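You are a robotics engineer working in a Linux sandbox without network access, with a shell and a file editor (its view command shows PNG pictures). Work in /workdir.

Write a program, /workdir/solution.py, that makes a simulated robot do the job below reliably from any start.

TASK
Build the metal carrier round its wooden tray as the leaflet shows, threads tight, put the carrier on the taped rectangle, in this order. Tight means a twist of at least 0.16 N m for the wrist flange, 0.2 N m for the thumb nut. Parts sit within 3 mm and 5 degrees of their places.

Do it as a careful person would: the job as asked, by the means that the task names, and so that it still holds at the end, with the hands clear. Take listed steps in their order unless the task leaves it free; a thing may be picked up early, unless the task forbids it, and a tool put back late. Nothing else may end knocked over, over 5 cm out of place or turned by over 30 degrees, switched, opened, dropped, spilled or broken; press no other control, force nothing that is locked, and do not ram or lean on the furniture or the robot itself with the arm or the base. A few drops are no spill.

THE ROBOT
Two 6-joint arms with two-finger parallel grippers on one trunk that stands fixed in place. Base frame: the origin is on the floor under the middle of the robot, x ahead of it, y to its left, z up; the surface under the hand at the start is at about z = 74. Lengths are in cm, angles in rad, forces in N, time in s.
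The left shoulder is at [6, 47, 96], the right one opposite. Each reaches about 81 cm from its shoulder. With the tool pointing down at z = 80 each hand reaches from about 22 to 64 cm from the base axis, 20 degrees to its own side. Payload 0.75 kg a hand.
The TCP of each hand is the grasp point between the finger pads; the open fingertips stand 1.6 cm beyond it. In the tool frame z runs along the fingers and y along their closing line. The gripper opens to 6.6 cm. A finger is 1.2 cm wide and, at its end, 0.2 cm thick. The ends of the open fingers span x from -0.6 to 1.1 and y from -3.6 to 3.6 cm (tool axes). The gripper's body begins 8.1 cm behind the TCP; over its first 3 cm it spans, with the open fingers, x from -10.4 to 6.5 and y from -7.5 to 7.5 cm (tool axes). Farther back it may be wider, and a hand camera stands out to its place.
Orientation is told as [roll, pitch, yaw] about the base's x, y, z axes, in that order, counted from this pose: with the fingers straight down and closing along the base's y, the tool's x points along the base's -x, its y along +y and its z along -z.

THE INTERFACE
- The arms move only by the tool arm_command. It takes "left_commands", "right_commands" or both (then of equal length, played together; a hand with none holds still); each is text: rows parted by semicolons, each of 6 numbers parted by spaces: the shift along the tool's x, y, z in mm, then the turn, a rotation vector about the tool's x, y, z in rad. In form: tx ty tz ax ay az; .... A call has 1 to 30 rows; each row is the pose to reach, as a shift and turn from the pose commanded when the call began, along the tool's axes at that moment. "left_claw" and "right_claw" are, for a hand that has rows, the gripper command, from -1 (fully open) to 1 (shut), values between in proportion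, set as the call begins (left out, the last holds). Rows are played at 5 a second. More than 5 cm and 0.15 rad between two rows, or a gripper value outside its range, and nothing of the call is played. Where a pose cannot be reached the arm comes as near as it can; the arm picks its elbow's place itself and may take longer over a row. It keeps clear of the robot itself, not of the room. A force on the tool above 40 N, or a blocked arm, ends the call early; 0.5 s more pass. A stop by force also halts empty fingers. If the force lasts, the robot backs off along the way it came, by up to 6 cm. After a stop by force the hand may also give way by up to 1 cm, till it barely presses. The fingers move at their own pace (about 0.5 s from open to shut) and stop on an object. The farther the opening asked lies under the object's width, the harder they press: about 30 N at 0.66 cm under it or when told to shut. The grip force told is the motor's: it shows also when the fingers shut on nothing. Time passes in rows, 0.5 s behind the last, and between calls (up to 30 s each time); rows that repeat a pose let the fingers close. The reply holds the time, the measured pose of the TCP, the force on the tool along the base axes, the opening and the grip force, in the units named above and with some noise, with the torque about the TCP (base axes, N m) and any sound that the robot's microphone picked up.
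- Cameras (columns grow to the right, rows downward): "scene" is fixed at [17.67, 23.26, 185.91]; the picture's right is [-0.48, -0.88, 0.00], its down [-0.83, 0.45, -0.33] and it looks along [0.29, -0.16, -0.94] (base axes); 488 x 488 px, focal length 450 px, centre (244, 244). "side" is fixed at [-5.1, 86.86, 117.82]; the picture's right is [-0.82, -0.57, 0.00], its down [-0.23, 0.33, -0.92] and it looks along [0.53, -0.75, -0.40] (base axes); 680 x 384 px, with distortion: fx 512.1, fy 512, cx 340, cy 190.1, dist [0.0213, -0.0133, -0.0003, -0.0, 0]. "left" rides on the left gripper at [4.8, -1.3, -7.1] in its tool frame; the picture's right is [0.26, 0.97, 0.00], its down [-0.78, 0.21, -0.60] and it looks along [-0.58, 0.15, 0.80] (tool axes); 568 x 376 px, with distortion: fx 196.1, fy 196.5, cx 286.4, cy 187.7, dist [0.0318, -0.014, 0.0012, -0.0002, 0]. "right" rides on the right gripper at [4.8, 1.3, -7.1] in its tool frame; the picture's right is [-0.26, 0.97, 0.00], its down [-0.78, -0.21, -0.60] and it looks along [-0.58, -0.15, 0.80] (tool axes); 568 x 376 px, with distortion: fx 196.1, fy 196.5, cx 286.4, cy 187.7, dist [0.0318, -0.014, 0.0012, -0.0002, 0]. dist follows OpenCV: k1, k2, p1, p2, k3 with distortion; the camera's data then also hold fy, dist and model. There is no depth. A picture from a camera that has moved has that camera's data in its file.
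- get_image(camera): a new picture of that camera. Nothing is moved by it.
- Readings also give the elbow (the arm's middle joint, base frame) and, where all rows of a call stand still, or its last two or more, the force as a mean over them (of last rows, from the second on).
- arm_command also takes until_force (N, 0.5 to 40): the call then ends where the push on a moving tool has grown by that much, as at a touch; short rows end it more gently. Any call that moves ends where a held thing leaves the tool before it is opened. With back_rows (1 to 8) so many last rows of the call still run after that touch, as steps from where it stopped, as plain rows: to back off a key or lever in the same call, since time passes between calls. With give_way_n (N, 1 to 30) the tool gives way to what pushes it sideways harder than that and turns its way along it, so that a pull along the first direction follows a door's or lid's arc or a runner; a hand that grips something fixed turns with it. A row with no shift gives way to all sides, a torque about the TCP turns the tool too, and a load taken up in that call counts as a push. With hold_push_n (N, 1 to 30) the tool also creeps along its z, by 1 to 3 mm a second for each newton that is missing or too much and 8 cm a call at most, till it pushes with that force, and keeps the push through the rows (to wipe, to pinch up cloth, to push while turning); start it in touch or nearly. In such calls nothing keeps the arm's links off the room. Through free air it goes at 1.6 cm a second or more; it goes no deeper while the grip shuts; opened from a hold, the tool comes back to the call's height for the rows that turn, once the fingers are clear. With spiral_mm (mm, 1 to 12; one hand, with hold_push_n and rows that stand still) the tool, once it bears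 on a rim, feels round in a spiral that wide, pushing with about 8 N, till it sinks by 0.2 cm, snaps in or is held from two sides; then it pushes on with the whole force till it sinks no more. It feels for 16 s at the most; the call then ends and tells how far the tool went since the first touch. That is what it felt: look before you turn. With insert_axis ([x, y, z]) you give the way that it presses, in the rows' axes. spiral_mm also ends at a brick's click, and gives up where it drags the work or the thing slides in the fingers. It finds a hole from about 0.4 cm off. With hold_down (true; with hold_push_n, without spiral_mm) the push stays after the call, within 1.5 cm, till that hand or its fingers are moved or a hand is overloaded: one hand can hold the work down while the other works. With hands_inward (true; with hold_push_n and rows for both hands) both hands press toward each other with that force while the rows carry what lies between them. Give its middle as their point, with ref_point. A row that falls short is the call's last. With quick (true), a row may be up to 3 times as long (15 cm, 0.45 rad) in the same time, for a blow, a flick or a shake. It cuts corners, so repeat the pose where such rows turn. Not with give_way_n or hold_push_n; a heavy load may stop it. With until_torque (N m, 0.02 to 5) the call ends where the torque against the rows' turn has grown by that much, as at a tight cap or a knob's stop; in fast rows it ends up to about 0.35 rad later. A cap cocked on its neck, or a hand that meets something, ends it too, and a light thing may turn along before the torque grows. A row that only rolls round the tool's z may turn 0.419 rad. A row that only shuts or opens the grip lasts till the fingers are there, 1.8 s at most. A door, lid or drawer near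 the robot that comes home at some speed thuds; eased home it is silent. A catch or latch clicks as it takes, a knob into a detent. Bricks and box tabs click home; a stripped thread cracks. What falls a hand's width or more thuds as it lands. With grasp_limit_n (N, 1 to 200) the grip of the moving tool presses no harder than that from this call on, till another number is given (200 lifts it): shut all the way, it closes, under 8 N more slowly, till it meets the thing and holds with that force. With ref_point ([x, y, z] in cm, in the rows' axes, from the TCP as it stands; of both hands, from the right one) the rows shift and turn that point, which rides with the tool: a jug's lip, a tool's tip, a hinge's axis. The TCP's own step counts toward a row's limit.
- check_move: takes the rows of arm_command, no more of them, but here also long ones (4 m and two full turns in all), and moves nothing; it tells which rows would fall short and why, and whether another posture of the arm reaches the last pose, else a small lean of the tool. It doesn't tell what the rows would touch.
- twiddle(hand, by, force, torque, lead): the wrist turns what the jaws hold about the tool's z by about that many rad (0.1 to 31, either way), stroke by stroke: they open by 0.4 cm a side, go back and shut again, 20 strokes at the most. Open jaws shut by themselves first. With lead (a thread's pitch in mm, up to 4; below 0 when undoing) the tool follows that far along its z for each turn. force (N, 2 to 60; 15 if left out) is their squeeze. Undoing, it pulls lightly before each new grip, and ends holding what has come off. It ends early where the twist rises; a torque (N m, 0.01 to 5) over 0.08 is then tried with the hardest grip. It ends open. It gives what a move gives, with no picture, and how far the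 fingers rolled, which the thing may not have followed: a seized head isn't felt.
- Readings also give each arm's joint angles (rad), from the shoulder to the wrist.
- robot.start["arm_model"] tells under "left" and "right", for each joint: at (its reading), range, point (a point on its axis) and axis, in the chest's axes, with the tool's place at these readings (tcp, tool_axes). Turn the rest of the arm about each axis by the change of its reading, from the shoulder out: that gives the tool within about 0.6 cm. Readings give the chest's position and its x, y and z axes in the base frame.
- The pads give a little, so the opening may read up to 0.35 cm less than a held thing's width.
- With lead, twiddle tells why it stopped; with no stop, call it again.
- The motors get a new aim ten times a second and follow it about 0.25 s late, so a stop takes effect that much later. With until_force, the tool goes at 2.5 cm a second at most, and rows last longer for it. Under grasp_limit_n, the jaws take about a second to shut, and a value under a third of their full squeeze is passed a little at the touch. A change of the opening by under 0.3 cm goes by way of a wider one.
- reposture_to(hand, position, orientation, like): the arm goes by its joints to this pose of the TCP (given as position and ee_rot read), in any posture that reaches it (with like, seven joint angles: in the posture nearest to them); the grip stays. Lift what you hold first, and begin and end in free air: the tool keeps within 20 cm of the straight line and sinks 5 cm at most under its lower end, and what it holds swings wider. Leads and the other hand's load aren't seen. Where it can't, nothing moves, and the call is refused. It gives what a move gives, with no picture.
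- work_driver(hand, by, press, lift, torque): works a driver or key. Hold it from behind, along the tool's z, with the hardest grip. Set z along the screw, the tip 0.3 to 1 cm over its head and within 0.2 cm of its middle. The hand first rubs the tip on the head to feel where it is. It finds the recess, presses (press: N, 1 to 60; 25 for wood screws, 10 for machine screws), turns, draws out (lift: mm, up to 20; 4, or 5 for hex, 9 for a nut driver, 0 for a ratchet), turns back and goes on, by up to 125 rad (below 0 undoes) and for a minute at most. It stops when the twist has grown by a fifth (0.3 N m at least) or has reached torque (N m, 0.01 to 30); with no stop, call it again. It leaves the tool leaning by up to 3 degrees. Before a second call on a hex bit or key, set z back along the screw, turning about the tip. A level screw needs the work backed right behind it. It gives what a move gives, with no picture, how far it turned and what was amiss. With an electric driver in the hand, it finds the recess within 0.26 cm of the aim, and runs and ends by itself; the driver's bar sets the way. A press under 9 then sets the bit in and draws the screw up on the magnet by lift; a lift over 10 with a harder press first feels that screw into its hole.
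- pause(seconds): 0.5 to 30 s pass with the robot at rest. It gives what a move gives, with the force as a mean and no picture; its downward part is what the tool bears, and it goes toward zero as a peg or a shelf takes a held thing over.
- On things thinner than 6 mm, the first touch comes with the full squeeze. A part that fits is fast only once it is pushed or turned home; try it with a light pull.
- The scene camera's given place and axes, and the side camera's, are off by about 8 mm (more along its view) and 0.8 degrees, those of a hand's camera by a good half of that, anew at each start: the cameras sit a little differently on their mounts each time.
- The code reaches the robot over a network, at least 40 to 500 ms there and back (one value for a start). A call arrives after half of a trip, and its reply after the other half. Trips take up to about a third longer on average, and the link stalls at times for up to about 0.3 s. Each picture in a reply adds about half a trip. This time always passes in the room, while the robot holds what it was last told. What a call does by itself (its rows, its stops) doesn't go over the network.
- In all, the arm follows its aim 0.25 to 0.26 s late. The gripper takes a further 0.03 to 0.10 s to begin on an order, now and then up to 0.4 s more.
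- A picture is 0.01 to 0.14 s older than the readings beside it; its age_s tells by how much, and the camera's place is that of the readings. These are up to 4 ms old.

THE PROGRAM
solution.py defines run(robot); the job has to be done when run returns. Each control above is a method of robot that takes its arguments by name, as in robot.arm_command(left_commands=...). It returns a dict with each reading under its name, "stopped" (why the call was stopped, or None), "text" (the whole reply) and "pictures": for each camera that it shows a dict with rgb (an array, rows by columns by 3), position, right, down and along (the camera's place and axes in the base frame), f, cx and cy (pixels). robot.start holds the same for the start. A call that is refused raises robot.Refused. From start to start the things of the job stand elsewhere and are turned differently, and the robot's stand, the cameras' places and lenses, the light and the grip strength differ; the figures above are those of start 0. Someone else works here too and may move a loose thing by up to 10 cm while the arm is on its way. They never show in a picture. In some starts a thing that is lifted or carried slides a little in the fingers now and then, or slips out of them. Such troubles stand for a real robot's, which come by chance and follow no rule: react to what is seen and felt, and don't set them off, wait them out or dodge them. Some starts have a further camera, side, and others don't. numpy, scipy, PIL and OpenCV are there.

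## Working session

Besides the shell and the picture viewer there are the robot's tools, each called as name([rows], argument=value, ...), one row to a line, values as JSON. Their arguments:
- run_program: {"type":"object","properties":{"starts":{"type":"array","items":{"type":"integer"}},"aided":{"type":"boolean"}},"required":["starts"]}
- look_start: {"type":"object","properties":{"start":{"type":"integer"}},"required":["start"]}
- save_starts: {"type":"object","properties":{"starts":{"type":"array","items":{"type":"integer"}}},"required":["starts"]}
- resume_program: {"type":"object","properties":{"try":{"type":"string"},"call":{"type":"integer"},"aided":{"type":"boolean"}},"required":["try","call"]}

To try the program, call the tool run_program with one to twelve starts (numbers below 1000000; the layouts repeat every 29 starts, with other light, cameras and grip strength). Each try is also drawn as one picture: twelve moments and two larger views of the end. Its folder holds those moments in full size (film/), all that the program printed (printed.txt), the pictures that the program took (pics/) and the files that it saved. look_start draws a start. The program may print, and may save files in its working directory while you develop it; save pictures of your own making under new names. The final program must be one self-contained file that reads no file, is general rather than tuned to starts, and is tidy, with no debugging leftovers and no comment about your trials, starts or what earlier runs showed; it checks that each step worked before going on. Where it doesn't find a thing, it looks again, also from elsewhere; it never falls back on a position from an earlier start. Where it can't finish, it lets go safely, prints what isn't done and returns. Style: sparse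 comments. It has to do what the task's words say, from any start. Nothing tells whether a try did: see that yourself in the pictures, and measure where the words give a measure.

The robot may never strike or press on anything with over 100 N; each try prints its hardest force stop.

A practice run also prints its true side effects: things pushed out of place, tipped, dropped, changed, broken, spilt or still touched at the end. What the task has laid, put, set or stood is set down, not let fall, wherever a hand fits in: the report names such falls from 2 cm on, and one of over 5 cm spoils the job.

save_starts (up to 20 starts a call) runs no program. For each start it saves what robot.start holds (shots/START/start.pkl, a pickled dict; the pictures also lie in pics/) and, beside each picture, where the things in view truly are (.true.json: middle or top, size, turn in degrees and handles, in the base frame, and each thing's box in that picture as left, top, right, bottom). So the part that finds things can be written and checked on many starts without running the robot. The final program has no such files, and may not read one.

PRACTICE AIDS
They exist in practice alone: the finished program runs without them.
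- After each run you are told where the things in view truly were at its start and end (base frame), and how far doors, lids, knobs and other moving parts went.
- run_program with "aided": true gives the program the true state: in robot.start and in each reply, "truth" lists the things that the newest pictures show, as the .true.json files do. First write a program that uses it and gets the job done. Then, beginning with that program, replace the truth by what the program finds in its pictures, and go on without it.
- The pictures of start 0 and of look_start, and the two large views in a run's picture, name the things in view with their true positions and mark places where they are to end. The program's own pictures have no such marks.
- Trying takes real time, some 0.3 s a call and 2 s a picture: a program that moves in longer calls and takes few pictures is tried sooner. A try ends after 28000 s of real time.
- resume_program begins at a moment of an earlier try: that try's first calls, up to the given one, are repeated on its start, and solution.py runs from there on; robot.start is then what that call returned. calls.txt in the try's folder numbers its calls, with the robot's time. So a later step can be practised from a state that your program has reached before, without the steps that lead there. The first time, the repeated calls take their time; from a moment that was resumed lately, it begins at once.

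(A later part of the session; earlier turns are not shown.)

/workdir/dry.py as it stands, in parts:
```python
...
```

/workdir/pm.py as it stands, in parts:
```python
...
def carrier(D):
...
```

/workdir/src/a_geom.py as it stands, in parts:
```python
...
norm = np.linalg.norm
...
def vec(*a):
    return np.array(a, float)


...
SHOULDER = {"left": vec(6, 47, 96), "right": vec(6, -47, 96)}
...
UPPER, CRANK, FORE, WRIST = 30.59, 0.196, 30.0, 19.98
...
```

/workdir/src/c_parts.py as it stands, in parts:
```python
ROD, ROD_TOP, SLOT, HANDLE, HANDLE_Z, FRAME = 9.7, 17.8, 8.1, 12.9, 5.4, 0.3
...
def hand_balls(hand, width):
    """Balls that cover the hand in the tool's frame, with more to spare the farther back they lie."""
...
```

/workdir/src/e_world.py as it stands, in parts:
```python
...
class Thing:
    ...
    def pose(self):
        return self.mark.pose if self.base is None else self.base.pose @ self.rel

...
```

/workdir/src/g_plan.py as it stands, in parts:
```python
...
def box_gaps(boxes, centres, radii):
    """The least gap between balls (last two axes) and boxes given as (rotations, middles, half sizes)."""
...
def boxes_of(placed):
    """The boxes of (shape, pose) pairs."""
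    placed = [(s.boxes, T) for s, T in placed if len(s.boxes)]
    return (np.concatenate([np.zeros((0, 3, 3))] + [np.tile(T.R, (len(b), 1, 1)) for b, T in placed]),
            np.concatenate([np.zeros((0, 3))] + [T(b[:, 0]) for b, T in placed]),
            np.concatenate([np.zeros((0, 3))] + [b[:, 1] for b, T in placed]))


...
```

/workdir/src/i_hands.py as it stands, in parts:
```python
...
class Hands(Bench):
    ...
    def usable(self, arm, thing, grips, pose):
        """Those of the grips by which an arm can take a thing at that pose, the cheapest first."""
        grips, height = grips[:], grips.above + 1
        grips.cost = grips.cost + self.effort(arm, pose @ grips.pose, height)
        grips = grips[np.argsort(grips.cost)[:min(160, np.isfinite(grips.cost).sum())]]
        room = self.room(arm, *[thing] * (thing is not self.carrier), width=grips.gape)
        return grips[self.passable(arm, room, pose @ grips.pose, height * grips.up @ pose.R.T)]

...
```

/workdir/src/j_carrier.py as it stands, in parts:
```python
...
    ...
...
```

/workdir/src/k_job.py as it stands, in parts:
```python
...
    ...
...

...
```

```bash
        if not self.spot(view, thing, least=0.06):
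            raise Unseen(thing)

    def come_to(self, arm, thing, grip):
        """Brings the open fingers round a thing."""
        if abs(arm.width - grip.gape) > 0.2:
            arm.jaws(grip.gape)
        self.travel(arm, grip.over(thing.pose, grip.above + 1))
        for _ in range(3):
            self.measure(self.picture(arm), thing)
            goal, over = (grip.over(thing.pose, height) for height in (0, grip.above))
            if not np.isfinite(arm.strain(goal)) or self.room(arm, thing, width=grip.gape)(joints(arm.name, goal)[None]) < -0.3:
                raise Trouble(f"the {thing.name} has to be taken another way")
            near = norm((arm.pose.p - over.p)[:2]) < 0.5 + norm(grip.up[:2])
            arm.line(over, 0.8)
            if near:
                break
        arm.settle(over, within=0.17, height=0.4, tries=2)
        if not arm.line(goal, 0.6, free=False) or arm.pose.p[2] > goal.p[2] + 0.4:
            raise Trouble(f"the fingers do not get round the {thing.name}")
        arm.settle(goal, within=0.12, height=0.12, tries=3)

    def grasp(self, arm, thing, grip):
        self.come_to(arm, thing, grip)
        gently = grip.skew and thing is not self.carrier
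        arm.jaws(0, 8 if gently else 5, grasp_limit_n=8 if gently else 200)
        if not -0.35 < arm.width - grip.width < 0.3 + 2 * abs(grip.skew) * bool(gently):
            raise Trouble(f"the fingers miss the {thing.name}")
        arm.grip = grip

    def take(self, arm, thing, grip, lift=3.0):
        self.grasp(arm, thing, grip)
        rel = grip.held.inv if grip.skew else arm.pose.inv @ thing.pose
        rel = rel.shifted(-rel(grip.held(grip.pad))[1] * EY)
        swing = lever(rel.p - grip.pad)
        thing.ride(arm, rel, swing @ IN_HAND @ swing.T * (1 if thing.period else 0.3))
        arm.rise(lift, 0.5)
        if grip.skew:
            arm.jaws(0, 4, grasp_limit_n=200)
        self.check_hold(arm)
        self.measure(self.picture(arm), thing)

    def let_go(self, arm, opening, height):
        arm.jaws(opening, 4, grasp_limit_n=200)
        arm.rise(height)

    def set_down(self, arm, target):
        thing = self.holding(arm)
        self.travel(arm, (target @ thing.rel.inv).shifted(2.2 * EZ))
        self.check_hold(arm)
        self.measure(self.picture(arm), thing)
        goal = target @ thing.rel.inv
        arm.line(goal.shifted(0.8 * EZ), 0.8)
        arm.line(goal.shifted(-0.25 * EZ), 0.35, free=False)
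        thing.stand(thing.pose)
        self.let_go(arm, arm.grip.gape, arm.grip.above + 1)
        self.measure(self.picture(arm), thing)

    def free_spots(self, thing, keep_out=()):
        """Poses at which a thing would stand clear of the table's edge, of the other things and of these shapes."""
        lo, hi = self.table.min(0), self.table.max(0)
        at = grid(np.arange(lo[0], hi[0], 2.0), np.arange(lo[1], hi[1], 2.0), np.arange(0, thing.period or 0.1, PI / 12))
        at = at[np.min([norm(at[:, :2] - s[:2], axis=1) for s in SHOULDER.values()], 0) < 66]
        x, y = thing.shape.boxes[0, 1, :2]
        line, spots = np.linspace((y - x, 0, 1), (x - y, 0, 1), 1 + int(x - y)), flat(*at.T)
        spots = spots[self.inland(spots(line)).min(1) > y + 1.5]
        boxes = boxes_of([(t.shape, t.pose) for t in self.placed(thing, *self.arms)] + list(keep_out))
        return spots[np.concatenate([box_gaps(boxes, spots[i:i + 300](line), y) for i in range(0, len(spots.p), 300)]) > 2.3]

    def relay(self, thing, taker, suits=lambda pose: True, keep_out=()):
        """Moves a thing over the table to where the taker gets it best, or else nearer to that arm."""
        spots, turns = self.free_spots(thing, keep_out), variants(thing)[::1 if thing.period else 2]
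        spots = spots[norm((spots.p - SHOULDER[taker.name])[:, :2], axis=1) < 74]
        worth = np.min([g.cost + taker.strain(spots @ g.pose) for g in GRIPS[thing.name][::1 if thing.period else 6]], 0)
        worth = np.minimum(worth + 0.02 * norm(spots.p - thing.pose.p, axis=1), norm(spots.p - SHOULDER[taker.name], axis=1) / 3)
        plans = []
        for arm, kind in itertools.product(self.arms, (GRIPS, FETCHING)):
            grips = self.usable(arm, thing, kind[thing.name], thing.pose) if thing.name in kind else ()
            if not thing.period:
                grips = grips[np.sort(np.unique(grips.held.R[:, 2].round(2), axis=0, return_index=True)[1])]
            near = np.flatnonzero(norm((spots.p - SHOULDER[arm.name])[:, :2], axis=1) < 73)
            near = near[np.argsort(worth[near])[:700]]
            for grip in grips[:6]:
                cost = worth[near] + 0.4 * (grip.cost + arm.strain(spots[near][:, None] @ turns @ grip.held).min(1))
                plans += [(c, i, arm, grip) for c, i in zip(cost, near) if c < np.inf]
        tried, chosen = [], None
        for _, i, arm, grip in sorted(plans, key=lambda plan: plan[0]):
            key = np.r_[spots.p[i, :2], 8 * spots[i].yaw, 9 * (arm is taker), 9 * grip.held.R[2]]
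            if tried and norm(key - tried, axis=1).min() < 3.5:
                continue
            tried.append(key)
            k = self.landing(arm, thing, grip[None], spots[i] @ turns, 2.5)[2]
            if k is not None and suits(spots[i]):
                chosen = arm, grip, spots[i] @ turns[k]
                break
            if k is not None and not chosen and norm(spots.p[i] - thing.pose.p) > 6:
                chosen = arm, grip, spots[i] @ turns[k]
            if len(tried) > (80 if chosen else 400):
                break
        if not chosen:
            raise Trouble(f"the {thing.name} cannot be fetched")
        arm, grip, target = chosen
        self.take(arm, thing, grip)
        self.set_down(arm, target)
E
cat > src/j_carrier.py <<'E'


# ---------------------------------------------------------------- sliding the carrier

FOOT = np.array([(-10.6, -9.4), (-4, -10.8), (4, -10.8), (10.6, -9.4), (10.6, -5), (13.6, -4.5), (13.6, 4.5), (10.6, 5),
                 (10.6, 9.4), (-10.6, 9.4), (-10.6, 5), (-13.6, 4.5), (-13.6, -4.5), (-10.6, -5)])
FOOT = np.r_[np.linspace(FOOT, np.roll(FOOT, 1, 0), 4, endpoint=False).reshape(-1, 2), grid((-5, 5), (-5, 5))]
FOOT = np.c_[FOOT, np.full(len(FOOT), 0.2)]


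def glide(*poses):
    """Table poses in small steps from one of these to the next."""
    out = [np.r_[poses[0].p[:2], poses[0].yaw][None]]
    for pose in poses[1:]:
        last = out[-1][-1]
        d = np.r_[pose.p[:2] - last[:2], wrap(pose.yaw - last[2])]
        out.append(np.linspace(last, last + d, 2 + int(norm(d * (1, 1, 13)) / 0.7))[1:])
    return flat(*np.vstack(out).T)


def trail(start, goal, side, bow):
    """Table poses along a curve on which the carrier follows the handle on that side like a trailer."""
    t = np.linspace(0, 1, 90)[:, None]
    pull = side * norm(goal.p - start.p) / 3
    a, b, c, d = start.p, start.p + bow[0] * pull * start.R[:, 0], goal.p - bow[1] * pull * goal.R[:, 0], goal.p
    at = (1 - t) ** 3 * a + 3 * t * (1 - t) ** 2 * b + 3 * t * t * (1 - t) * c + t ** 3 * d
    heading = side * ((1 - t) ** 2 * (b - a) + 2 * t * (1 - t) * (c - b) + t * t * (d - c))
    return flat(*at.T[:2], np.arctan2(heading[:, 1], heading[:, 0]))


class Mover(Hands):
    """Slides the carrier over the table by its handles."""

    def loose(self):
        return [t for t in (self.head, self.flange, *self.nuts, *self.couplers) if t.mark]

    def berth(self, poses):
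        """The gap between the carrier at these poses and the table's edge or the things that stay where they are."""
        boxes = boxes_of((t.shape, t.pose) for t in self.placed(self.carrier, *self.arms, *self.loose()))
        gaps = [box_gaps(boxes, poses[i:i + 200](FOOT), 0) for i in range(0, len(poses.p), 200)]
        return np.minimum(np.concatenate(gaps), self.inland(poses.p) - 9)

    def course(self, goal):
        """A free path for the carrier, or None."""
        start = self.carrier.pose
        need = min(1.5, self.berth(start[None])[0] - 0.2, self.berth(goal[None])[0] - 0.2)
        for wide in np.linspace(0, 9, 30):
            middle = start.nudged(0.5 * goal.minus(start) + wide * rng.normal(size=6) * (1, 1, 0, 0, 0, 0.04))
            path = glide(start, middle, goal)
            if self.berth(path).min() > need:
                return path
        return None

    def in_way(self, path):
        boxes = boxes_of((self.carrier.shape, pose) for pose in path[::3])
        return [t for t in self.loose() if box_gaps(boxes, t.pose(t.shape.balls()[:, :3]), t.shape.balls()[:, 3]) < 1.2]

    def towing(self, path, side=0):
        """The arm and grip that take the carrier farthest along a path, and through how many of its poses."""
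        plans = []
        for arm in self.arms:
            grips = self.usable(arm, self.carrier, GRIPS["carrier"], path[0])
            for grip in grips[side * grips.pose.p[:, 0] >= 0]:
                cost = grip.cost + arm.strain(path @ grip.pose)
                n = np.argmax(np.r_[cost, np.inf] > max(7, cost[0] + 1))
                plans.append((cost[:n].max() - 30 * n / len(cost), n, arm, grip))
        best = None
        for score, n, arm, grip in sorted(plans, key=lambda plan: plan[0])[:40]:
            if best and best[0] <= score:
                break
            gaps = self.room(arm, self.carrier, width=grip.gape)(joints(arm.name, path[:n] @ grip.pose))
            free = np.argmax(np.r_[gaps, -9] < min(0.8, gaps[0] - 0.2))
            score += 30 * (n - free) / len(path.p)
            if free >= min(5, len(path.p)) and not (best and best[0] <= score):
                best = score, arm, grip, free
        if not best:
            raise Trouble("neither hand gets at the carrier's handles")
        return best[1:]

    def drag(self, path, side=0, within=0.6):
        """Slides the carrier along a path for as far as one grip takes it and it keeps to the path."""
        carrier = self.carrier
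        arm, grip, n = self.towing(path, side)
        self.grasp(arm, carrier, grip)
        rel, handle = carrier.pose.inv @ arm.pose, grip.pose(grip.pad)

        def pull(poses):
            done = arm.follow([np.r_[[arm.angles], joints(arm.name, poses @ rel)]], 0.7, free=False)
            carrier.stand(arm.pose @ rel.inv, 0.6, 0.06)
            self.measure(self.picture(arm), carrier)
            return done and arm.width > 0.5 and norm(arm.pose(grip.pad) - carrier.pose(handle)) < 1.5

        try:
            for i in range(1, n, 20):
                stretch_of = path[i:min(i + 20, n)]
                if not pull(stretch_of) or norm(carrier.pose.minus(stretch_of[-1]) * (1, 1, 0, 0, 0, 13)) > 3.5:
                    return
            lead = np.zeros(3)
            for _ in range(4 * (n == len(path.p))):
                miss = (path[-1](handle) - carrier.pose(handle)) * (1, 1, 0)
                lead = lead + 0.8 * miss
                if norm(miss) < within or not pull(glide(carrier.pose, path[-1].shifted(lead))[1:]):
                    return
        finally:
            arm.rest()
            arm.jaws(grip.gape, 4)
            arm.line(arm.pose.shifted((grip.above + 0.5) * carrier.pose.R @ grip.up), 0.8, free=False)

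    def review(self):
        """Makes sure from above that the loose things still are where they were."""
        for arm in self.arms:
            self.park(arm)
        view = self.picture(self.scene)
        for thing in [t for t in (self.carrier, self.tray, *self.loose()) if t.mark]:
            fit = self.fit(view, thing, thing.pose, thing.mark.cov + spread(0.3, 0.3, 0.01, 0.001, 0.001, 0.01), True)
            if (fit.part < 0.3 or fit.share + fit.tint < 1.4) and not self.confirm(thing):
                thing.lose()
                self.find(thing)

    def shift_carrier(self, goal):
        for _ in range(10):
            if norm(goal.minus(self.carrier.pose) * (1, 1, 0, 0, 0, 13)) < 1.2:
                return
            self.review()
            path = self.course(goal)
            if path is None:
                raise Trouble("the carrier has no free way")
            blocking = self.in_way(path)
            for thing in blocking:
                self.relay(thing, self.builder, keep_out=[(self.carrier.shape, pose) for pose in path[::4]])
            if not blocking:
                self.drag(path)
        raise Trouble("the carrier does not get to its place")

    def station(self, cost, suits):
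        """The cheapest free place for the carrier that suits; cost rates an array of poses."""
        now = self.carrier.pose
        spots = flat(*grid(np.arange(26, 66, 1.5), np.arange(-45, 46, 1.5), now.yaw + np.arange(-7, 8) * PI / 12).T)
        price = cost(spots) + 0.03 * norm(spots.p - now.p, axis=1) + 0.8 * np.abs(wrap(spots.yaw - now.yaw))
        order = np.argsort(price)[:min(9000, np.isfinite(price).sum())]
        spots, price = spots[order], price[order]
        gap = self.berth(spots)
        price = np.where(gap > 1.2, price + np.maximum(3.5 - gap, 0), np.inf)
        for i in peaks(np.c_[spots.p, 12 * spots.R[:, :2, 0]], -price, 2.5, 40):
            if self.course(spots[i]) is not None and self.imagine(spots[i], suits):
                return spots[i]
        raise Trouble("there is no place to build the carrier")

    def imagine(self, pose, test):
        """What a test would give with the carrier at that pose and the loose things cleared away."""
        marks = [(t, t.mark) for t in (self.carrier, *self.in_way(pose[None]))]
        for thing, _ in marks:
            thing.mark = None
        self.carrier.stand(pose)
        try:
            return test()
        finally:
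            for thing, mark in marks:
                thing.mark = mark

    def deliver(self):
        """Slides the carrier onto the middle of the rectangle."""
        carrier, handles = self.carrier, vec((-HANDLE, 0, 0), (HANDLE, 0, 0))
        self.confirm(self.tape)
        for _ in range(12):
            goals = self.tape.pose @ variants(self.tape) @ Pose((0, 0.7, 0))
            start = carrier.pose
            goal = goals[np.argmax(goals.R[:, :, 0] @ start.R[:, 0])]
            misses = norm((goal(handles) - start(handles))[:, :2], axis=1)
            if misses.max() < 0.3:
                return
            path, side = glide(start, goal), SIDES[misses.argmax()]
            if norm(goal.p - start.p) > 12:
                side = np.sign((goal.p - start.p) @ goal.R[:, 0])
                paths = [trail(start, goal, side, bow) for bow in grid((1, 0.7, 0.45), (1, 1.4))]
                path = max(paths, key=lambda poses: min(self.berth(poses).min(), 1))
                if self.berth(path).min() < 0:
                    path, side = self.course(goal), 0
            self.drag(path, side, 0.12)
            view = self.look(carrier.pose.p + 6 * EZ, 30, 38) if norm(goal.p - carrier.pose.p) < 6 else None
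            if view:
                self.spot(view, self.tape)
                self.measure(view, carrier)
        raise Trouble("the carrier does not come to rest on the rectangle")
E
cat > src/k_job.py <<'E'


# ---------------------------------------------------------------- the job

TOP = FRAME + 15.0
SEATED = spread(0.1, 0.1, 0.03, 0.002, 0.002, 0.01)


class Seat:
    """The place of a part on its base; mouth is how far above it the part first meets anything."""

    def __init__(self, base, at, mouth, points, within, yaw=0.0, play=SEATED):
        self.base, self.rel, self.mouth, self.within, self.play = base, Pose(at, Rz(yaw)), mouth, within, play
        self.points, self.thing = np.array(points, float), None

    @property
    def pose(self):
        return self.base.pose @ self.rel

    def nearest(self, thing, pose):
        """The seated pose that is nearest to a pose of the thing."""
        rel = self.pose.inv @ pose
        if thing.name == "cartridge":
            return self.pose @ Pose(R=Rx(np.arctan2(rel.R[2, 1], rel.R[2, 2])))
        return self.pose @ Pose(R=Rz(rel.yaw - (wrap(rel.yaw, thing.period) if thing.period else 0)))

    def miss(self, thing):
        """How a thing lies off the seat, in the seat's axes."""
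        return both(self.pose.R.T) @ thing.pose.minus(self.nearest(thing, thing.pose))

    def holds(self, thing):
        miss = self.miss(thing)
        return norm(miss[:2]) < 0.28 and abs(miss[2]) < 0.25 and norm(miss[3:]) < 0.06


class Job(Mover):
    def __init__(self, robot):
        super().__init__(robot)
        self.builder, carrier, head = self.left, self.carrier, self.head
        self.tray_seat = Seat(carrier, (0, 0, FRAME), 2.15, oblong(7.3, 6, 0), 0.1)
        self.grooves = [Seat(self.tray, (0, PITCH * (i - 2), 1.37), 1.85, [(-6.8, 0, 0), (6.8, 0, 0)], 0.13, PI * i,
                             spread(0.12, 0.08, 0.03, 0.001, 0.01, 0.015)) for i in range(5)]
        self.slots = [Seat(carrier, (s * SLOT, 0, FRAME), 2.15, [(0, -6, 0), (0, 6, 0)], 0.08,
                           play=spread(0.04, 0.12, 0.03, 0.003, 0.02, 0.005)) for s in SIDES]
        self.head_seat = Seat(carrier, (0, 0, TOP), ROD_TOP - TOP, [(-ROD, 0, 0), (ROD, 0, 0)], 0.07,
                              play=spread(0.05, 0.05, 0.04, 0.01, 0.003, 0.005))
        self.rods = [Seat(head, (s * ROD, 0, 0.68), ROD_TOP - TOP - 0.68, [(0, 0, 0)], 0.07) for s in SIDES]
        self.stud = Seat(head, (0, 0, 3.26), 1.34, [(0, 0, 0)], 0.07)
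        self.nipples = [Seat(head, (s * NIPPLE, 0, 3.16), 1.14, [(0, 0, 0)], 0.07) for s in SIDES]

    def prepare(self):
        self.survey()
        for arm in self.arms:
            self.calibrate(arm, 6)
        for thing in self.missing():
            self.find(thing)
        self.builder = min(self.arms, key=lambda arm: norm(self.pad.pose.p - SHOULDER[arm.name]))
        for thing in self.loose():
            if not any(s.mark is thing.mark and s.eye is not self.scene for s in self.sightings) and not self.confirm(thing):
                self.mistakes.append((thing, thing.pose.p))
                thing.mark = None
                self.find(thing)
        self.find_tips()

    def find_tips(self):
        """Sees which way each cartridge points."""
        unsure = [t for t in self.cartridges if t.base is self.pad]
        for _ in range(5):
            view = self.look(self.pad.pose.p + EZ, 22, 30)
            if view and self.spot(view, self.pad):
                for thing in list(unsure):
                    play = both(self.pad.pose.R) @ thing.play @ both(self.pad.pose.R).T
                    fits = [self.fit(view, thing, pose, 2 * play) for pose in thing.pose @ Pose(R=Rz(ENDS))]
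                    worse, better = sorted(fits, key=lambda fit: fit.score)
                    if better.part > 0.6 and better.score > max(0.95, worse.score + 0.15):
                        thing.rel = self.pad.pose.inv @ better.pose
                        unsure.remove(thing)
            if not unsure:
                return
        raise Trouble("the cartridges are not made out")

    def route_to(self, thing, seat, pose=None):
        return self.transfer(self.builder, thing, seat.pose @ variants(thing), seat.mouth + 1.5, pose)

    def fetch(self, things, seat):
        """Gets one of the things into the builder's hand, held so that it can go to the seat."""
        for _ in range(4):
            cost, grip, thing = min(((*self.route_to(t, seat), t) for t in things), key=lambda plan: plan[0])
            if cost < (7 if thing.name in FETCHING else np.inf):
                return self.take(self.builder, thing, grip)
            movable = [t for t in things if t.name in FETCHING]
            if not movable:
                break
            thing = min(movable, key=lambda t: norm(t.pose.p - seat.pose.p))
            self.relay(thing, self.builder, lambda pose: self.route_to(thing, seat, pose)[0] < 5.5)
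        if not grip:
            raise Trouble(f"the {things[0].name} cannot be brought to its place")
        self.take(self.builder, thing, grip)

    def bring(self, arm, thing, seat):
        grip = copy.copy(arm.grip)
        grip.held, targets = thing.rel.inv, seat.pose @ variants(thing)
        k = self.landing(arm, thing, grip[None], targets, seat.mouth + 1.5)[2]
        if k is None:
            k = np.argmin(self.effort(arm, targets @ thing.rel.inv, seat.mouth + 1.5))
        self.travel(arm, (targets[k] @ thing.rel.inv).shifted((seat.mouth + 1.5) * EZ))

    def sight(self, arm, thing, seat):
        """The tool's pose with the thing seated, by what the hand's camera shows of both."""
        self.check_hold(arm)
        view = self.picture(arm)
        self.measure(view, seat.base)
        self.measure(view, thing)
        return seat.nearest(thing, thing.pose) @ thing.rel.inv

    def align(self, arm, thing, seat):
        """Holds a thing just over the mouth of its seat; gives the tool's pose with the thing seated."""
        for _ in range(4):
            goal = self.sight(arm, thing, seat)
            over, points = goal.shifted((seat.mouth + 0.4) * EZ), thing.rel(seat.points)
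            miss = over(points) - arm.pose(points)
            if norm(miss[:, :2], axis=1).max() < 0.3 and np.abs(miss[:, 2]).max() < 0.5:
                break
            if norm(miss[:, :2], axis=1).max() > 0.6:
                arm.line(over.shifted(0.6 * EZ), 0.8)
            arm.line(over, 0.6)
        arm.settle(over, points, seat.within, 0.25, 4)
        return goal

    def lower(self, arm, goal, heights):
        """Goes down by stages, feeling round where it is held up; tells whether it got through."""
        turn = np.linspace(0, 4 * PI, 48)
        round_about = np.c_[np.cos(turn), np.sin(turn), 0 * turn] * np.minimum(0.1 + turn / 40, 4 * PI - turn)[:, None]
        for height in heights:
            aim = goal.shifted(height * EZ)
            arm.line(aim, 0.3, free=False)
            if arm.pose.p[2] > goal.p[2] + max(height, 0) + 0.3:
                arm.follow([joints(arm.name, aim.shifted(round_about))], 0.3, free=False)
                if arm.pose.p[2] > goal.p[2] + max(height, 0) + 0.35:
                    return False
        return True

    def lay(self, arm, thing, seat):
        for _ in range(5):
            goal = self.align(arm, thing, seat)
            if self.lower(arm, goal, np.linspace(seat.mouth - 0.65, -0.3, 3)):
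                self.sight(arm, thing, seat)
                if seat.holds(thing):
                    return
            arm.rise(goal.p[2] + seat.mouth + 0.6 - arm.pose.p[2], 0.5)
        raise Trouble(f"the {thing.name} does not go into its place")

    def leave(self, arm, thing, seat):
        arm.rest()
        thing.ride(seat.base, seat.base.pose.inv @ thing.pose, seat.play)
        self.let_go(arm, arm.grip.release, arm.grip.above + 1)

    def install(self, things, seat, fasten):
        """Takes one of the things to a seat, and sees that it is there."""
        arm = self.builder
        if not self.holding(arm):
            self.fetch([t for t in things if t.on(self.carrier)] or things, seat)
        thing = self.holding(arm)
        self.bring(arm, thing, seat)
        fasten(arm, thing, seat)
        self.leave(arm, thing, seat)
        self.measure(self.picture(arm), thing)
        if not seat.holds(thing):
            raise Trouble(f"the {thing.name} does not sit right")
        seat.thing = thing

    def recover(self, trouble):
        """Frees the hands of what they do not hold, and finds again what has gone astray."""
        for arm in self.arms:
            if arm not in self.parked:
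                if not self.holding(arm) and arm.width < 1.2:
                    arm.jaws(1.4)
                if self.room(arm)(arm.angles[None]) < 0.5:
                    arm.rise(2.5)
        if isinstance(trouble, Unseen) and not isinstance(trouble.thing.base, Arm):
            thing = trouble.thing
            while thing.base is not None:
                thing = thing.base
            if not self.confirm(thing):
                thing.lose()
        for thing in self.missing():
            self.find(thing)

    def persist(self, step, *args):
        for _ in range(5):
            try:
                return step(*args)
            except Trouble as trouble:
                self.recover(trouble)
        step(*args)

    def fill(self, things, seats, fasten):
        for seat in seats:
            self.persist(self.install, [t for t in things if all(s.thing is not t for s in seats)], seat, fasten)

    def place_for_tray(self):
        def suits(limit=5.0):
            return self.route_to(self.tray, self.tray_seat)[0] < limit

        if not suits(8.0):
            shoulder = SHOULDER[self.builder.name]
            self.shift_carrier(self.station(lambda spots: np.maximum(norm(spots.p - shoulder, axis=1) - 64, 0), suits))

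    def place_for_building(self):
        def cost(spots):
            wrists = spots(vec((-ROD, 0, TOP + 5 + WRIST), (ROD, 0, TOP + 5 + WRIST), (0, 0, TOP + 9 + WRIST)))
            reach = norm(wrists - SHOULDER[self.builder.name], axis=2)
            return np.where(reach.max(1) < 58, ((np.maximum(reach - 51, 0) / 2.5) ** 2).sum(1), np.inf)

        def suits():
            plans = list(zip(self.cartridges, self.grooves)) + list(zip(self.plates, self.slots))
            return all(self.route_to(thing, seat)[1] for thing, seat in plans if not thing.on(self.carrier)
                       and self.usable(self.builder, thing, GRIPS[thing.name], thing.pose).cost.size or thing.base is self.pad)

        self.shift_carrier(self.station(cost, suits))

    def screw_on(self, arm, thing, seat):
        raise NotImplementedError

    def click_on(self, arm, thing, seat):
        raise NotImplementedError

    def steps(self):
        return [("finding the parts", self.prepare),
                ("room for the tray", lambda: self.persist(self.place_for_tray)),
                ("the tray", lambda: self.fill([self.tray], [self.tray_seat], self.lay)),
                ("room for building", lambda: self.persist(self.place_for_building)),
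                ("the cartridges", lambda: self.fill(self.cartridges, self.grooves, self.lay)),
                ("the side plates", lambda: self.fill(self.plates, self.slots, self.lay)),
                ("the head", lambda: self.fill([self.head], [self.head_seat], self.lay)),
                ("the thumb nuts", lambda: self.fill(self.nuts, self.rods, self.screw_on)),
                ("the flange", lambda: self.fill([self.flange], [self.stud], self.screw_on)),
                ("the couplers", lambda: self.fill(self.couplers, self.nipples, self.click_on)),
                ("the carrier onto the rectangle", lambda: self.persist(self.deliver))]
E
cat > dry.py <<'E'
# kinematic dry run of the planners on the true layouts
from dev import *
import lay,ba,traceback
from lay import layout,panel,put,uv
def dry(s,verbose=False,jitter=0,seed=0):
    st=start(s); L=layout(s); log_=[]; rs=np.random.default_rng(seed)
    class R: start=st; Refused=ValueError
    B=Job(R()); rect=L['rectangle'][0]; x,y=rect.p[:2]
    B.table=vec((x-15.3,y-31),(x+55.5,y-31),(x+55.5,y+97),(x-15.3,y+97))
    cnt={}
    for t in B.things:
        if t.name in L:
            T=L[t.name][cnt.get(t.name,0)]; cnt[t.name]=cnt.get(t.name,0)+1
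            if t.name=='pad' and T.R[1,0]>0: T=T@Pose(R=Rz(PI))
            t.stand(T)
    B.leaflet.stand(flat(x+36,y+30,0))
    if jitter:
        t=B.loose()[rs.integers(6)]; sp=B.free_spots(t); d=norm(sp.p-t.pose.p,axis=1); sp=sp[(d<10)&(d>4)]
        if len(sp.p): t.stand(sp[rs.integers(len(sp.p))])
    stat=dict(rows=0,maxs=0)
    for a in B.arms:
        a.cov=a.cov*1e-3
        def play(aims,opening=None,a=a,**o):
            stat['rows']+=len(aims.p)+2.5; a.aim=aims[-1]
            if opening is not None: a.width=opening if opening>0 else a.pending
            return True
        def follow(legs,step=3.2,free=True,a=a,f=a.follow,**o):
            assert all(np.isfinite(l).all() for l in legs); f(legs,step,False); a.q=legs[-1][-1]; stat['maxs']=max(stat['maxs'],stretch(a.name,chain(a.name,np.vstack(legs))[0]).max()); return True
        a.play=play; a.follow=follow
    def come_to(arm,thing,grip,f=B.come_to):
        arm.pending=grip.width; R=grip.held.R
        log_.append('%s:%s%s%s'%(arm.name[0].upper(),thing.name[:4],'/%d'%round(np.degrees(np.arcsin(R[2,0]))) if abs(R[2,0])>.01 else '','s%d'%round(np.degrees(grip.skew)) if grip.skew and thing.name=='plate' else '')+'(%.0f)'%grip.cost); f(arm,thing,grip)
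    B.come_to=come_to; B.picture=lambda e:None; B.spot=lambda *a,**k:True; B.review=lambda:None; B.confirm=lambda t:True
    B.screw_on=B.click_on=B.lay; B.prepare=lambda:None
    shots=[]; trails=[]
    def snap(n):
        im=panel(rect,[(t.name,t.pose) for t in B.placed()],'%d %s'%(s,n))
        for T in trails: put(im,*T,col=(0,0,255),fill=False)
        trails.clear(); shots.append(im)
    def sd(arm,target,f=B.set_down): trails.append((B.holding(arm).name,target)); f(arm,target)
    B.set_down=sd
    def rec(tr): log_.append('!'+str(tr)); raise tr
    B.recover=rec
    t0=time.process_time()
    try:
        for n,f in B.steps():
            f(); log_.append('|')
            if n=='room for building': log_.append('S2(%.0f,%.0f,%.0f)'%(*B.carrier.pose.p[:2],np.degrees(B.carrier.pose.yaw)))
            if n in('room for building','the couplers'): snap(n)
    except Exception as e:
        log_.append('FAIL '+n+' '+repr(e)); snap('fail')
        if not isinstance(e,Trouble) or verbose: traceback.print_exc()
    print(s,'cpu %.0f t %.0f maxs %.1f'%(time.process_time()-t0,stat['rows']*.2,stat['maxs']),' '.join(log_).replace('| |','|'),flush=True)
    return shots,B
if __name__=='__main__':
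    from multiprocessing import Pool
    S=[int(a) for a in sys.argv[1:]] or range(29)
    def one(s): return dry(s,len(S)==1)[0]
    with Pool(2) as P: out=P.map(one,S,1)
    mont([i for o in out for i in (o+o)[:2]],4 if len(S)<15 else 6,'v/a.png',1 if len(S)<15 else .8)
E
OMP_NUM_THREADS=1 python dry.py 0
```

```text
0 cpu 5 t 71 maxs 57.9 | L:tray/45(1) !the tray does not go into its place FAIL the tray Trouble('the tray does not go into its place')Traceback (most recent call last):
  File "/workdir/dry.py", line 47, in dry
    f(); log_.append('|')
    ~^^
  File "/workdir/src/k_job.py", line 231, in <lambda>
    ("the tray", lambda: self.fill([self.tray], [self.tray_seat], self.lay)),
                         ~~~~~~~~~^^^^^^^^^^^^^^^^^^^^^^^^^^^^^^^^^^^^^^^^^
  File "/workdir/src/k_job.py", line 199, in fill
    self.persist(self.install, [t for t in things if all(s.thing is not t for s in seats)], seat, fasten)
    ~~~~~~~~~~~~^^^^^^^^^^^^^^^^^^^^^^^^^^^^^^^^^^^^^^^^^^^^^^^^^^^^^^^^^^^^^^^^^^^^^^^^^^^^^^^^^^^^^^^^^
  File "/workdir/src/k_job.py", line 194, in persist
    self.recover(trouble)
    ~~~~~~~~~~~~^^^^^^^^^
  File "/workdir/dry.py", line 42, in rec
    def rec(tr): log_.append('!'+str(tr)); raise tr
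                                           ^^^^^^^^
  File "/workdir/src/k_job.py", line 192, in persist
    return step(*args)
  File "/workdir/src/k_job.py", line 165, in install
    fasten(arm, thing, seat)
    ~~~~~~^^^^^^^^^^^^^^^^^^
  File "/workdir/src/k_job.py", line 151, in lay
    raise Trouble(f"the {thing.name} does not go into its place")
dev.Trouble: the tray does not go into its place
```

```bash
cd /workdir && sed -i 's/abs(miss\[2\]) < 0.25 and/-0.4 < miss[2] < 0.25 and/' src/k_job.py && export OMP_NUM_THREADS=1 && time python dry.py 2>&1 | sed 's/L:cart/c/g; s/L:plat/p/g' | sort -n
```

```text
0 cpu 7 t 32 maxs 57.9 | L:tray/45(1) | !there is no place to build the carrier FAIL room for building Trouble('there is no place to build the carrier')
1 cpu 2 t 30 maxs 55.6 | L:tray/15(0) | !there is no place to build the carrier FAIL room for building Trouble('there is no place to build the carrier')
2 cpu 6 t 33 maxs 52.9 | L:tray/15(0) | !there is no place to build the carrier FAIL room for building Trouble('there is no place to build the carrier')
3 cpu 2 t 31 maxs 53.4 | L:tray/30(1) | !there is no place to build the carrier FAIL room for building Trouble('there is no place to build the carrier')
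4 cpu 5 t 15 maxs 56.5 | L:tray(0) !the left arm has no free way FAIL the tray Trouble('the left arm has no free way')
5 cpu 4 t 32 maxs 56.5 | L:tray/45(1) | !there is no place to build the carrier FAIL room for building Trouble('there is no place to build the carrier')
6 cpu 6 t 33 maxs 56.1 | L:tray/30(2) | !there is no place to build the carrier FAIL room for building Trouble('there is no place to build the carrier')
7 cpu 5 t 36 maxs 56.5 | L:tray/30(1) | !there is no place to build the carrier FAIL room for building Trouble('there is no place to build the carrier')
8 cpu 2 t 35 maxs 56.3 | L:tray/-30(2) | !there is no place to build the carrier FAIL room for building Trouble('there is no place to build the carrier')
9 cpu 6 t 33 maxs 57.4 | L:tray/-45(2) | !there is no place to build the carrier FAIL room for building Trouble('there is no place to build the carrier')
10 cpu 5 t 40 maxs 54.3 | L:nut/15(0) L:nut/-30(1) !the left arm has no free way FAIL room for the tray Trouble('the left arm has no free way')
11 cpu 5 t 14 maxs 51.7 | L:tray/15(1) !the left arm has no free way FAIL the tray Trouble('the left arm has no free way')
12 cpu 4 t 32 maxs 55.4 | L:tray/-15(0) | !there is no place to build the carrier FAIL room for building Trouble('there is no place to build the carrier')
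13 cpu 2 t 33 maxs 54.7 | L:tray/30(1) | !there is no place to build the carrier FAIL room for building Trouble('there is no place to build the carrier')
14 cpu 6 t 32 maxs 52.8 | L:tray/30(1) | !there is no place to build the carrier FAIL room for building Trouble('there is no place to build the carrier')
15 cpu 1 t 0 maxs 0.0 | !there is no place to build the carrier FAIL room for the tray Trouble('there is no place to build the carrier')
16 cpu 5 t 15 maxs 51.5 | L:tray/30(2) !the left arm has no free way FAIL the tray Trouble('the left arm has no free way')
17 cpu 7 t 16 maxs 56.6 | L:tray(0) !the left arm has no free way FAIL the tray Trouble('the left arm has no free way')
18 cpu 4 t 31 maxs 57.4 | L:tray/45(2) | !there is no place to build the carrier FAIL room for building Trouble('there is no place to build the carrier')
19 cpu 3 t 58 maxs 53.8 | L:flan/-15(0) L:nut/35(1) !the nut cannot be fetched FAIL room for the tray Trouble('the nut cannot be fetched')
20 cpu 5 t 17 maxs 55.0 | L:tray/15(0) !the left arm has no free way FAIL the tray Trouble('the left arm has no free way')
21 cpu 1 t 0 maxs 0.0 | !there is no place to build the carrier FAIL room for the tray Trouble('there is no place to build the carrier')
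22 cpu 6 t 34 maxs 55.8 | L:tray(0) | !there is no place to build the carrier FAIL room for building Trouble('there is no place to build the carrier')
23 cpu 3 t 33 maxs 57.5 | L:tray/15(0) | !there is no place to build the carrier FAIL room for building Trouble('there is no place to build the carrier')
24 cpu 3 t 32 maxs 53.6 | L:tray/30(2) | !there is no place to build the carrier FAIL room for building Trouble('there is no place to build the carrier')
25 cpu 4 t 15 maxs 54.0 | L:tray/15(0) !the left arm has no free way FAIL the tray Trouble('the left arm has no free way')
26 cpu 3 t 32 maxs 59.0 | L:tray/30(1) | !there is no place to build the carrier FAIL room for building Trouble('there is no place to build the carrier')
27 cpu 3 t 15 maxs 53.5 | L:tray/15(0) !the left arm has no free way FAIL the tray Trouble('the left arm has no free way')
28 cpu 2 t 35 maxs 55.0 | L:tray(0) | !there is no place to build the carrier FAIL room for building Trouble('there is no place to build the carrier')
real	0m59.743s
user	1m48.305s
sys	0m8.932s
```

```bash
cd /workdir && export OMP_NUM_THREADS=1 && cat > d1.py <<'E'
from dry import *
_,B=dry(22)
def suits():
    plans = list(zip(B.cartridges, B.grooves)) + list(zip(B.plates, B.slots))
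    print(B.carrier.pose.p,np.degrees(B.carrier.pose.yaw),[(round(B.route_to(t,s)[0],1),B.usable(B.left,t,GRIPS[t.name],t.pose).cost.size) for t,s in plans]); return False
def cost(spots):
    wrists = spots(vec((-ROD, 0, TOP + 5 + WRIST), (ROD, 0, TOP + 5 + WRIST), (0, 0, TOP + 9 + WRIST)))
    reach = norm(wrists - SHOULDER['left'], axis=2)
    return np.where(reach.max(1) < 58, ((np.maximum(reach - 51, 0) / 2.5) ** 2).sum(1), np.inf)
try: B.station(cost,suits)
except Trouble: pass
a=B.left
for i in range(5):
  g=GRIPS['cartridge']; P=B.grooves[i].pose@g.held
  cen,r=P(hand_balls('left',2.3)[:,:3]),hand_balls('left',2.3)[:,3]
  for t in (B.tray,B.carrier): print(i,t.name,np.round(box_gaps(boxes_of([(t.shape,t.pose)]),cen,r),2)[:14])
E
python d1.py 2>&1 | head -30
```

```text
22 cpu 4 t 34 maxs 55.7 | L:tray(0) | !there is no place to build the carrier FAIL room for building Trouble('there is no place to build the carrier')
[41.  22.5 74. ] 84.0 [(inf, 24), (np.float64(0.0), 24), (np.float64(0.2), 24), (np.float64(0.0), 24), (inf, 24), (np.float64(1.9), 139), (np.float64(7.0), 60)]
[41. 21. 74.] 69.00000000000001 [(inf, 24), (np.float64(0.0), 24), (np.float64(0.2), 24), (np.float64(0.0), 24), (inf, 24), (np.float64(1.9), 139), (np.float64(7.4), 60)]
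[39.5 22.5 74. ] 99.0 [(inf, 24), (np.float64(0.0), 24), (np.float64(0.3), 24), (np.float64(0.0), 24), (inf, 24), (np.float64(1.9), 139), (np.float64(6.8), 60)]
[44.  22.5 74. ] 69.00000000000001 [(inf, 24), (np.float64(0.0), 24), (np.float64(0.2), 24), (np.float64(0.0), 24), (inf, 24), (np.float64(1.9), 139), (np.float64(7.4), 60)]
[41. 18. 74.] 54.0 [(inf, 24), (np.float64(0.0), 24), (np.float64(0.2), 24), (np.float64(0.0), 24), (inf, 24), (np.float64(2.1), 139), (np.float64(7.3), 60)]
[42.5 21.  74. ] 54.0 [(inf, 24), (np.float64(0.0), 24), (np.float64(0.3), 24), (np.float64(0.0), 24), (inf, 24), (np.float64(2.2), 139), (np.float64(7.2), 60)]
[39.5 18.  74. ] 69.00000000000001 [(inf, 24), (np.float64(0.0), 24), (np.float64(0.2), 24), (np.float64(0.0), 24), (inf, 24), (np.float64(1.9), 139), (np.float64(7.4), 60)]
[39.5 24.  74. ] 69.00000000000001 [(inf, 24), (np.float64(0.0), 24), (np.float64(0.2), 24), (np.float64(0.0), 23), (inf, 23), (np.float64(2.0), 139), (np.float64(7.2), 60)]
[45.5 22.5 74. ] 54.0 [(inf, 24), (np.float64(0.0), 24), (np.float64(0.3), 24), (np.float64(0.0), 24), (inf, 24), (np.float64(2.2), 139), (np.float64(7.0), 60)]
[39.5 19.5 74. ] 84.0 [(inf, 24), (np.float64(0.0), 24), (np.float64(0.2), 24), (np.float64(0.0), 24), (inf, 24), (np.float64(1.9), 139), (np.float64(7.0), 60)]
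[39.5 15.  74. ] 54.0 [(inf, 24), (np.float64(0.0), 24), (np.float64(0.2), 24), (np.float64(0.0), 24), (inf, 24), (np.float64(2.0), 139), (np.float64(7.3), 60)]
[39.5 21.  74. ] 54.0 [(inf, 24), (np.float64(0.0), 24), (np.float64(0.3), 24), (np.float64(0.0), 24), (inf, 24), (np.float64(2.2), 139), (np.float64(7.4), 60)]
[39.5 24.  74. ] 114.0 [(inf, 24), (np.float64(0.0), 24), (np.float64(0.5), 24), (np.float64(0.0), 24), (inf, 24), (np.float64(1.9), 139), (np.float64(6.8), 60)]
[39.5 24.  74. ] 54.0 [(inf, 24), (np.float64(0.0), 24), (np.float64(0.3), 24), (np.float64(0.0), 24), (inf, 24), (np.float64(2.3), 139), (np.float64(7.2), 60)]
[41.  22.5 74. ] 23.999999999999996 [(inf, 24), (np.float64(0.0), 24), (np.float64(0.3), 24), (np.float64(0.0), 24), (inf, 24), (np.float64(1.9), 139), (np.float64(6.9), 60)]
[44.  22.5 74. ] 84.0 [(inf, 24), (np.float64(0.0), 24), (np.float64(0.2), 24), (np.float64(0.0), 24), (inf, 24), (np.float64(1.9), 139), (np.float64(7.1), 60)]
[39.5 19.5 74. ] 23.999999999999996 [(inf, 24), (np.float64(0.0), 24), (np.float64(0.3), 24), (np.float64(0.0), 24), (inf, 24), (np.float64(2.2), 139), (np.float64(6.9), 60)]
[44. 18. 74.] 54.0 [(inf, 24), (np.float64(0.0), 24), (np.float64(0.2), 24), (np.float64(0.0), 24), (inf, 24), (np.float64(2.1), 139), (np.float64(7.2), 60)]
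[39.5 27.  74. ] 174.00000000000003 [(inf, 24), (np.float64(0.0), 24), (np.float64(0.7), 24), (np.float64(0.0), 24), (inf, 24), (np.float64(1.9), 139), (np.float64(6.8), 60)]
[39.5 27.  74. ] 158.99999999999997 [(inf, 24), (np.float64(0.0), 24), (np.float64(0.8), 24), (np.float64(0.0), 24), (inf, 24), (np.float64(1.9), 139), (np.float64(6.8), 60)]
[42.5 18.  74. ] 69.00000000000001 [(inf, 24), (np.float64(0.0), 24), (np.float64(0.2), 24), (np.float64(0.0), 24), (inf, 24), (np.float64(1.9), 139), (np.float64(7.3), 60)]
[39.5 24.  74. ] 129.0 [(inf, 24), (np.float64(0.0), 24), (np.float64(0.6), 24), (np.float64(0.0), 24), (inf, 24), (np.float64(1.9), 139), (np.float64(6.8), 60)]
[39.5 24.  74. ] 9.0 [(inf, 24), (np.float64(0.0), 24), (np.float64(0.3), 24), (np.float64(0.0), 24), (inf, 24), (np.float64(1.7), 139), (np.float64(6.9), 60)]
[39.5 24.  74. ] -171.00000000000003 [(inf, 24), (np.float64(0.0), 24), (np.float64(0.3), 24), (np.float64(0.0), 24), (inf, 24), (np.float64(1.9), 139), (np.float64(6.8), 60)]
[41.  22.5 74. ] -156.00000000000003 [(inf, 24), (np.float64(0.0), 24), (np.float64(0.2), 24), (np.float64(0.0), 24), (inf, 24), (np.float64(1.9), 139), (np.float64(6.9), 60)]
[42.5 22.5 74. ] 99.0 [(inf, 24), (np.float64(0.0), 24), (np.float64(0.2), 24), (np.float64(0.0), 24), (inf, 24), (np.float64(1.9), 139), (np.float64(6.8), 60)]
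[42.5 24.  74. ] 54.0 [(inf, 24), (np.float64(0.0), 24), (np.float64(0.3), 24), (np.float64(0.0), 24), (inf, 24), (np.float64(2.3), 139), (np.float64(7.1), 60)]
[39.5 19.5 74. ] -156.00000000000003 [(inf, 24), (np.float64(0.0), 24), (np.float64(0.2), 24), (np.float64(0.0), 24), (inf, 24), (np.float64(1.9), 139), (np.float64(7.2), 60)]
[39.5 24.  74. ] 174.00000000000003 [(inf, 24), (np.float64(0.0), 24), (np.float64(0.5), 24), (np.float64(0.0), 24), (inf, 24), (np.float64(1.9), 139), (np.float64(6.8), 60)]
```

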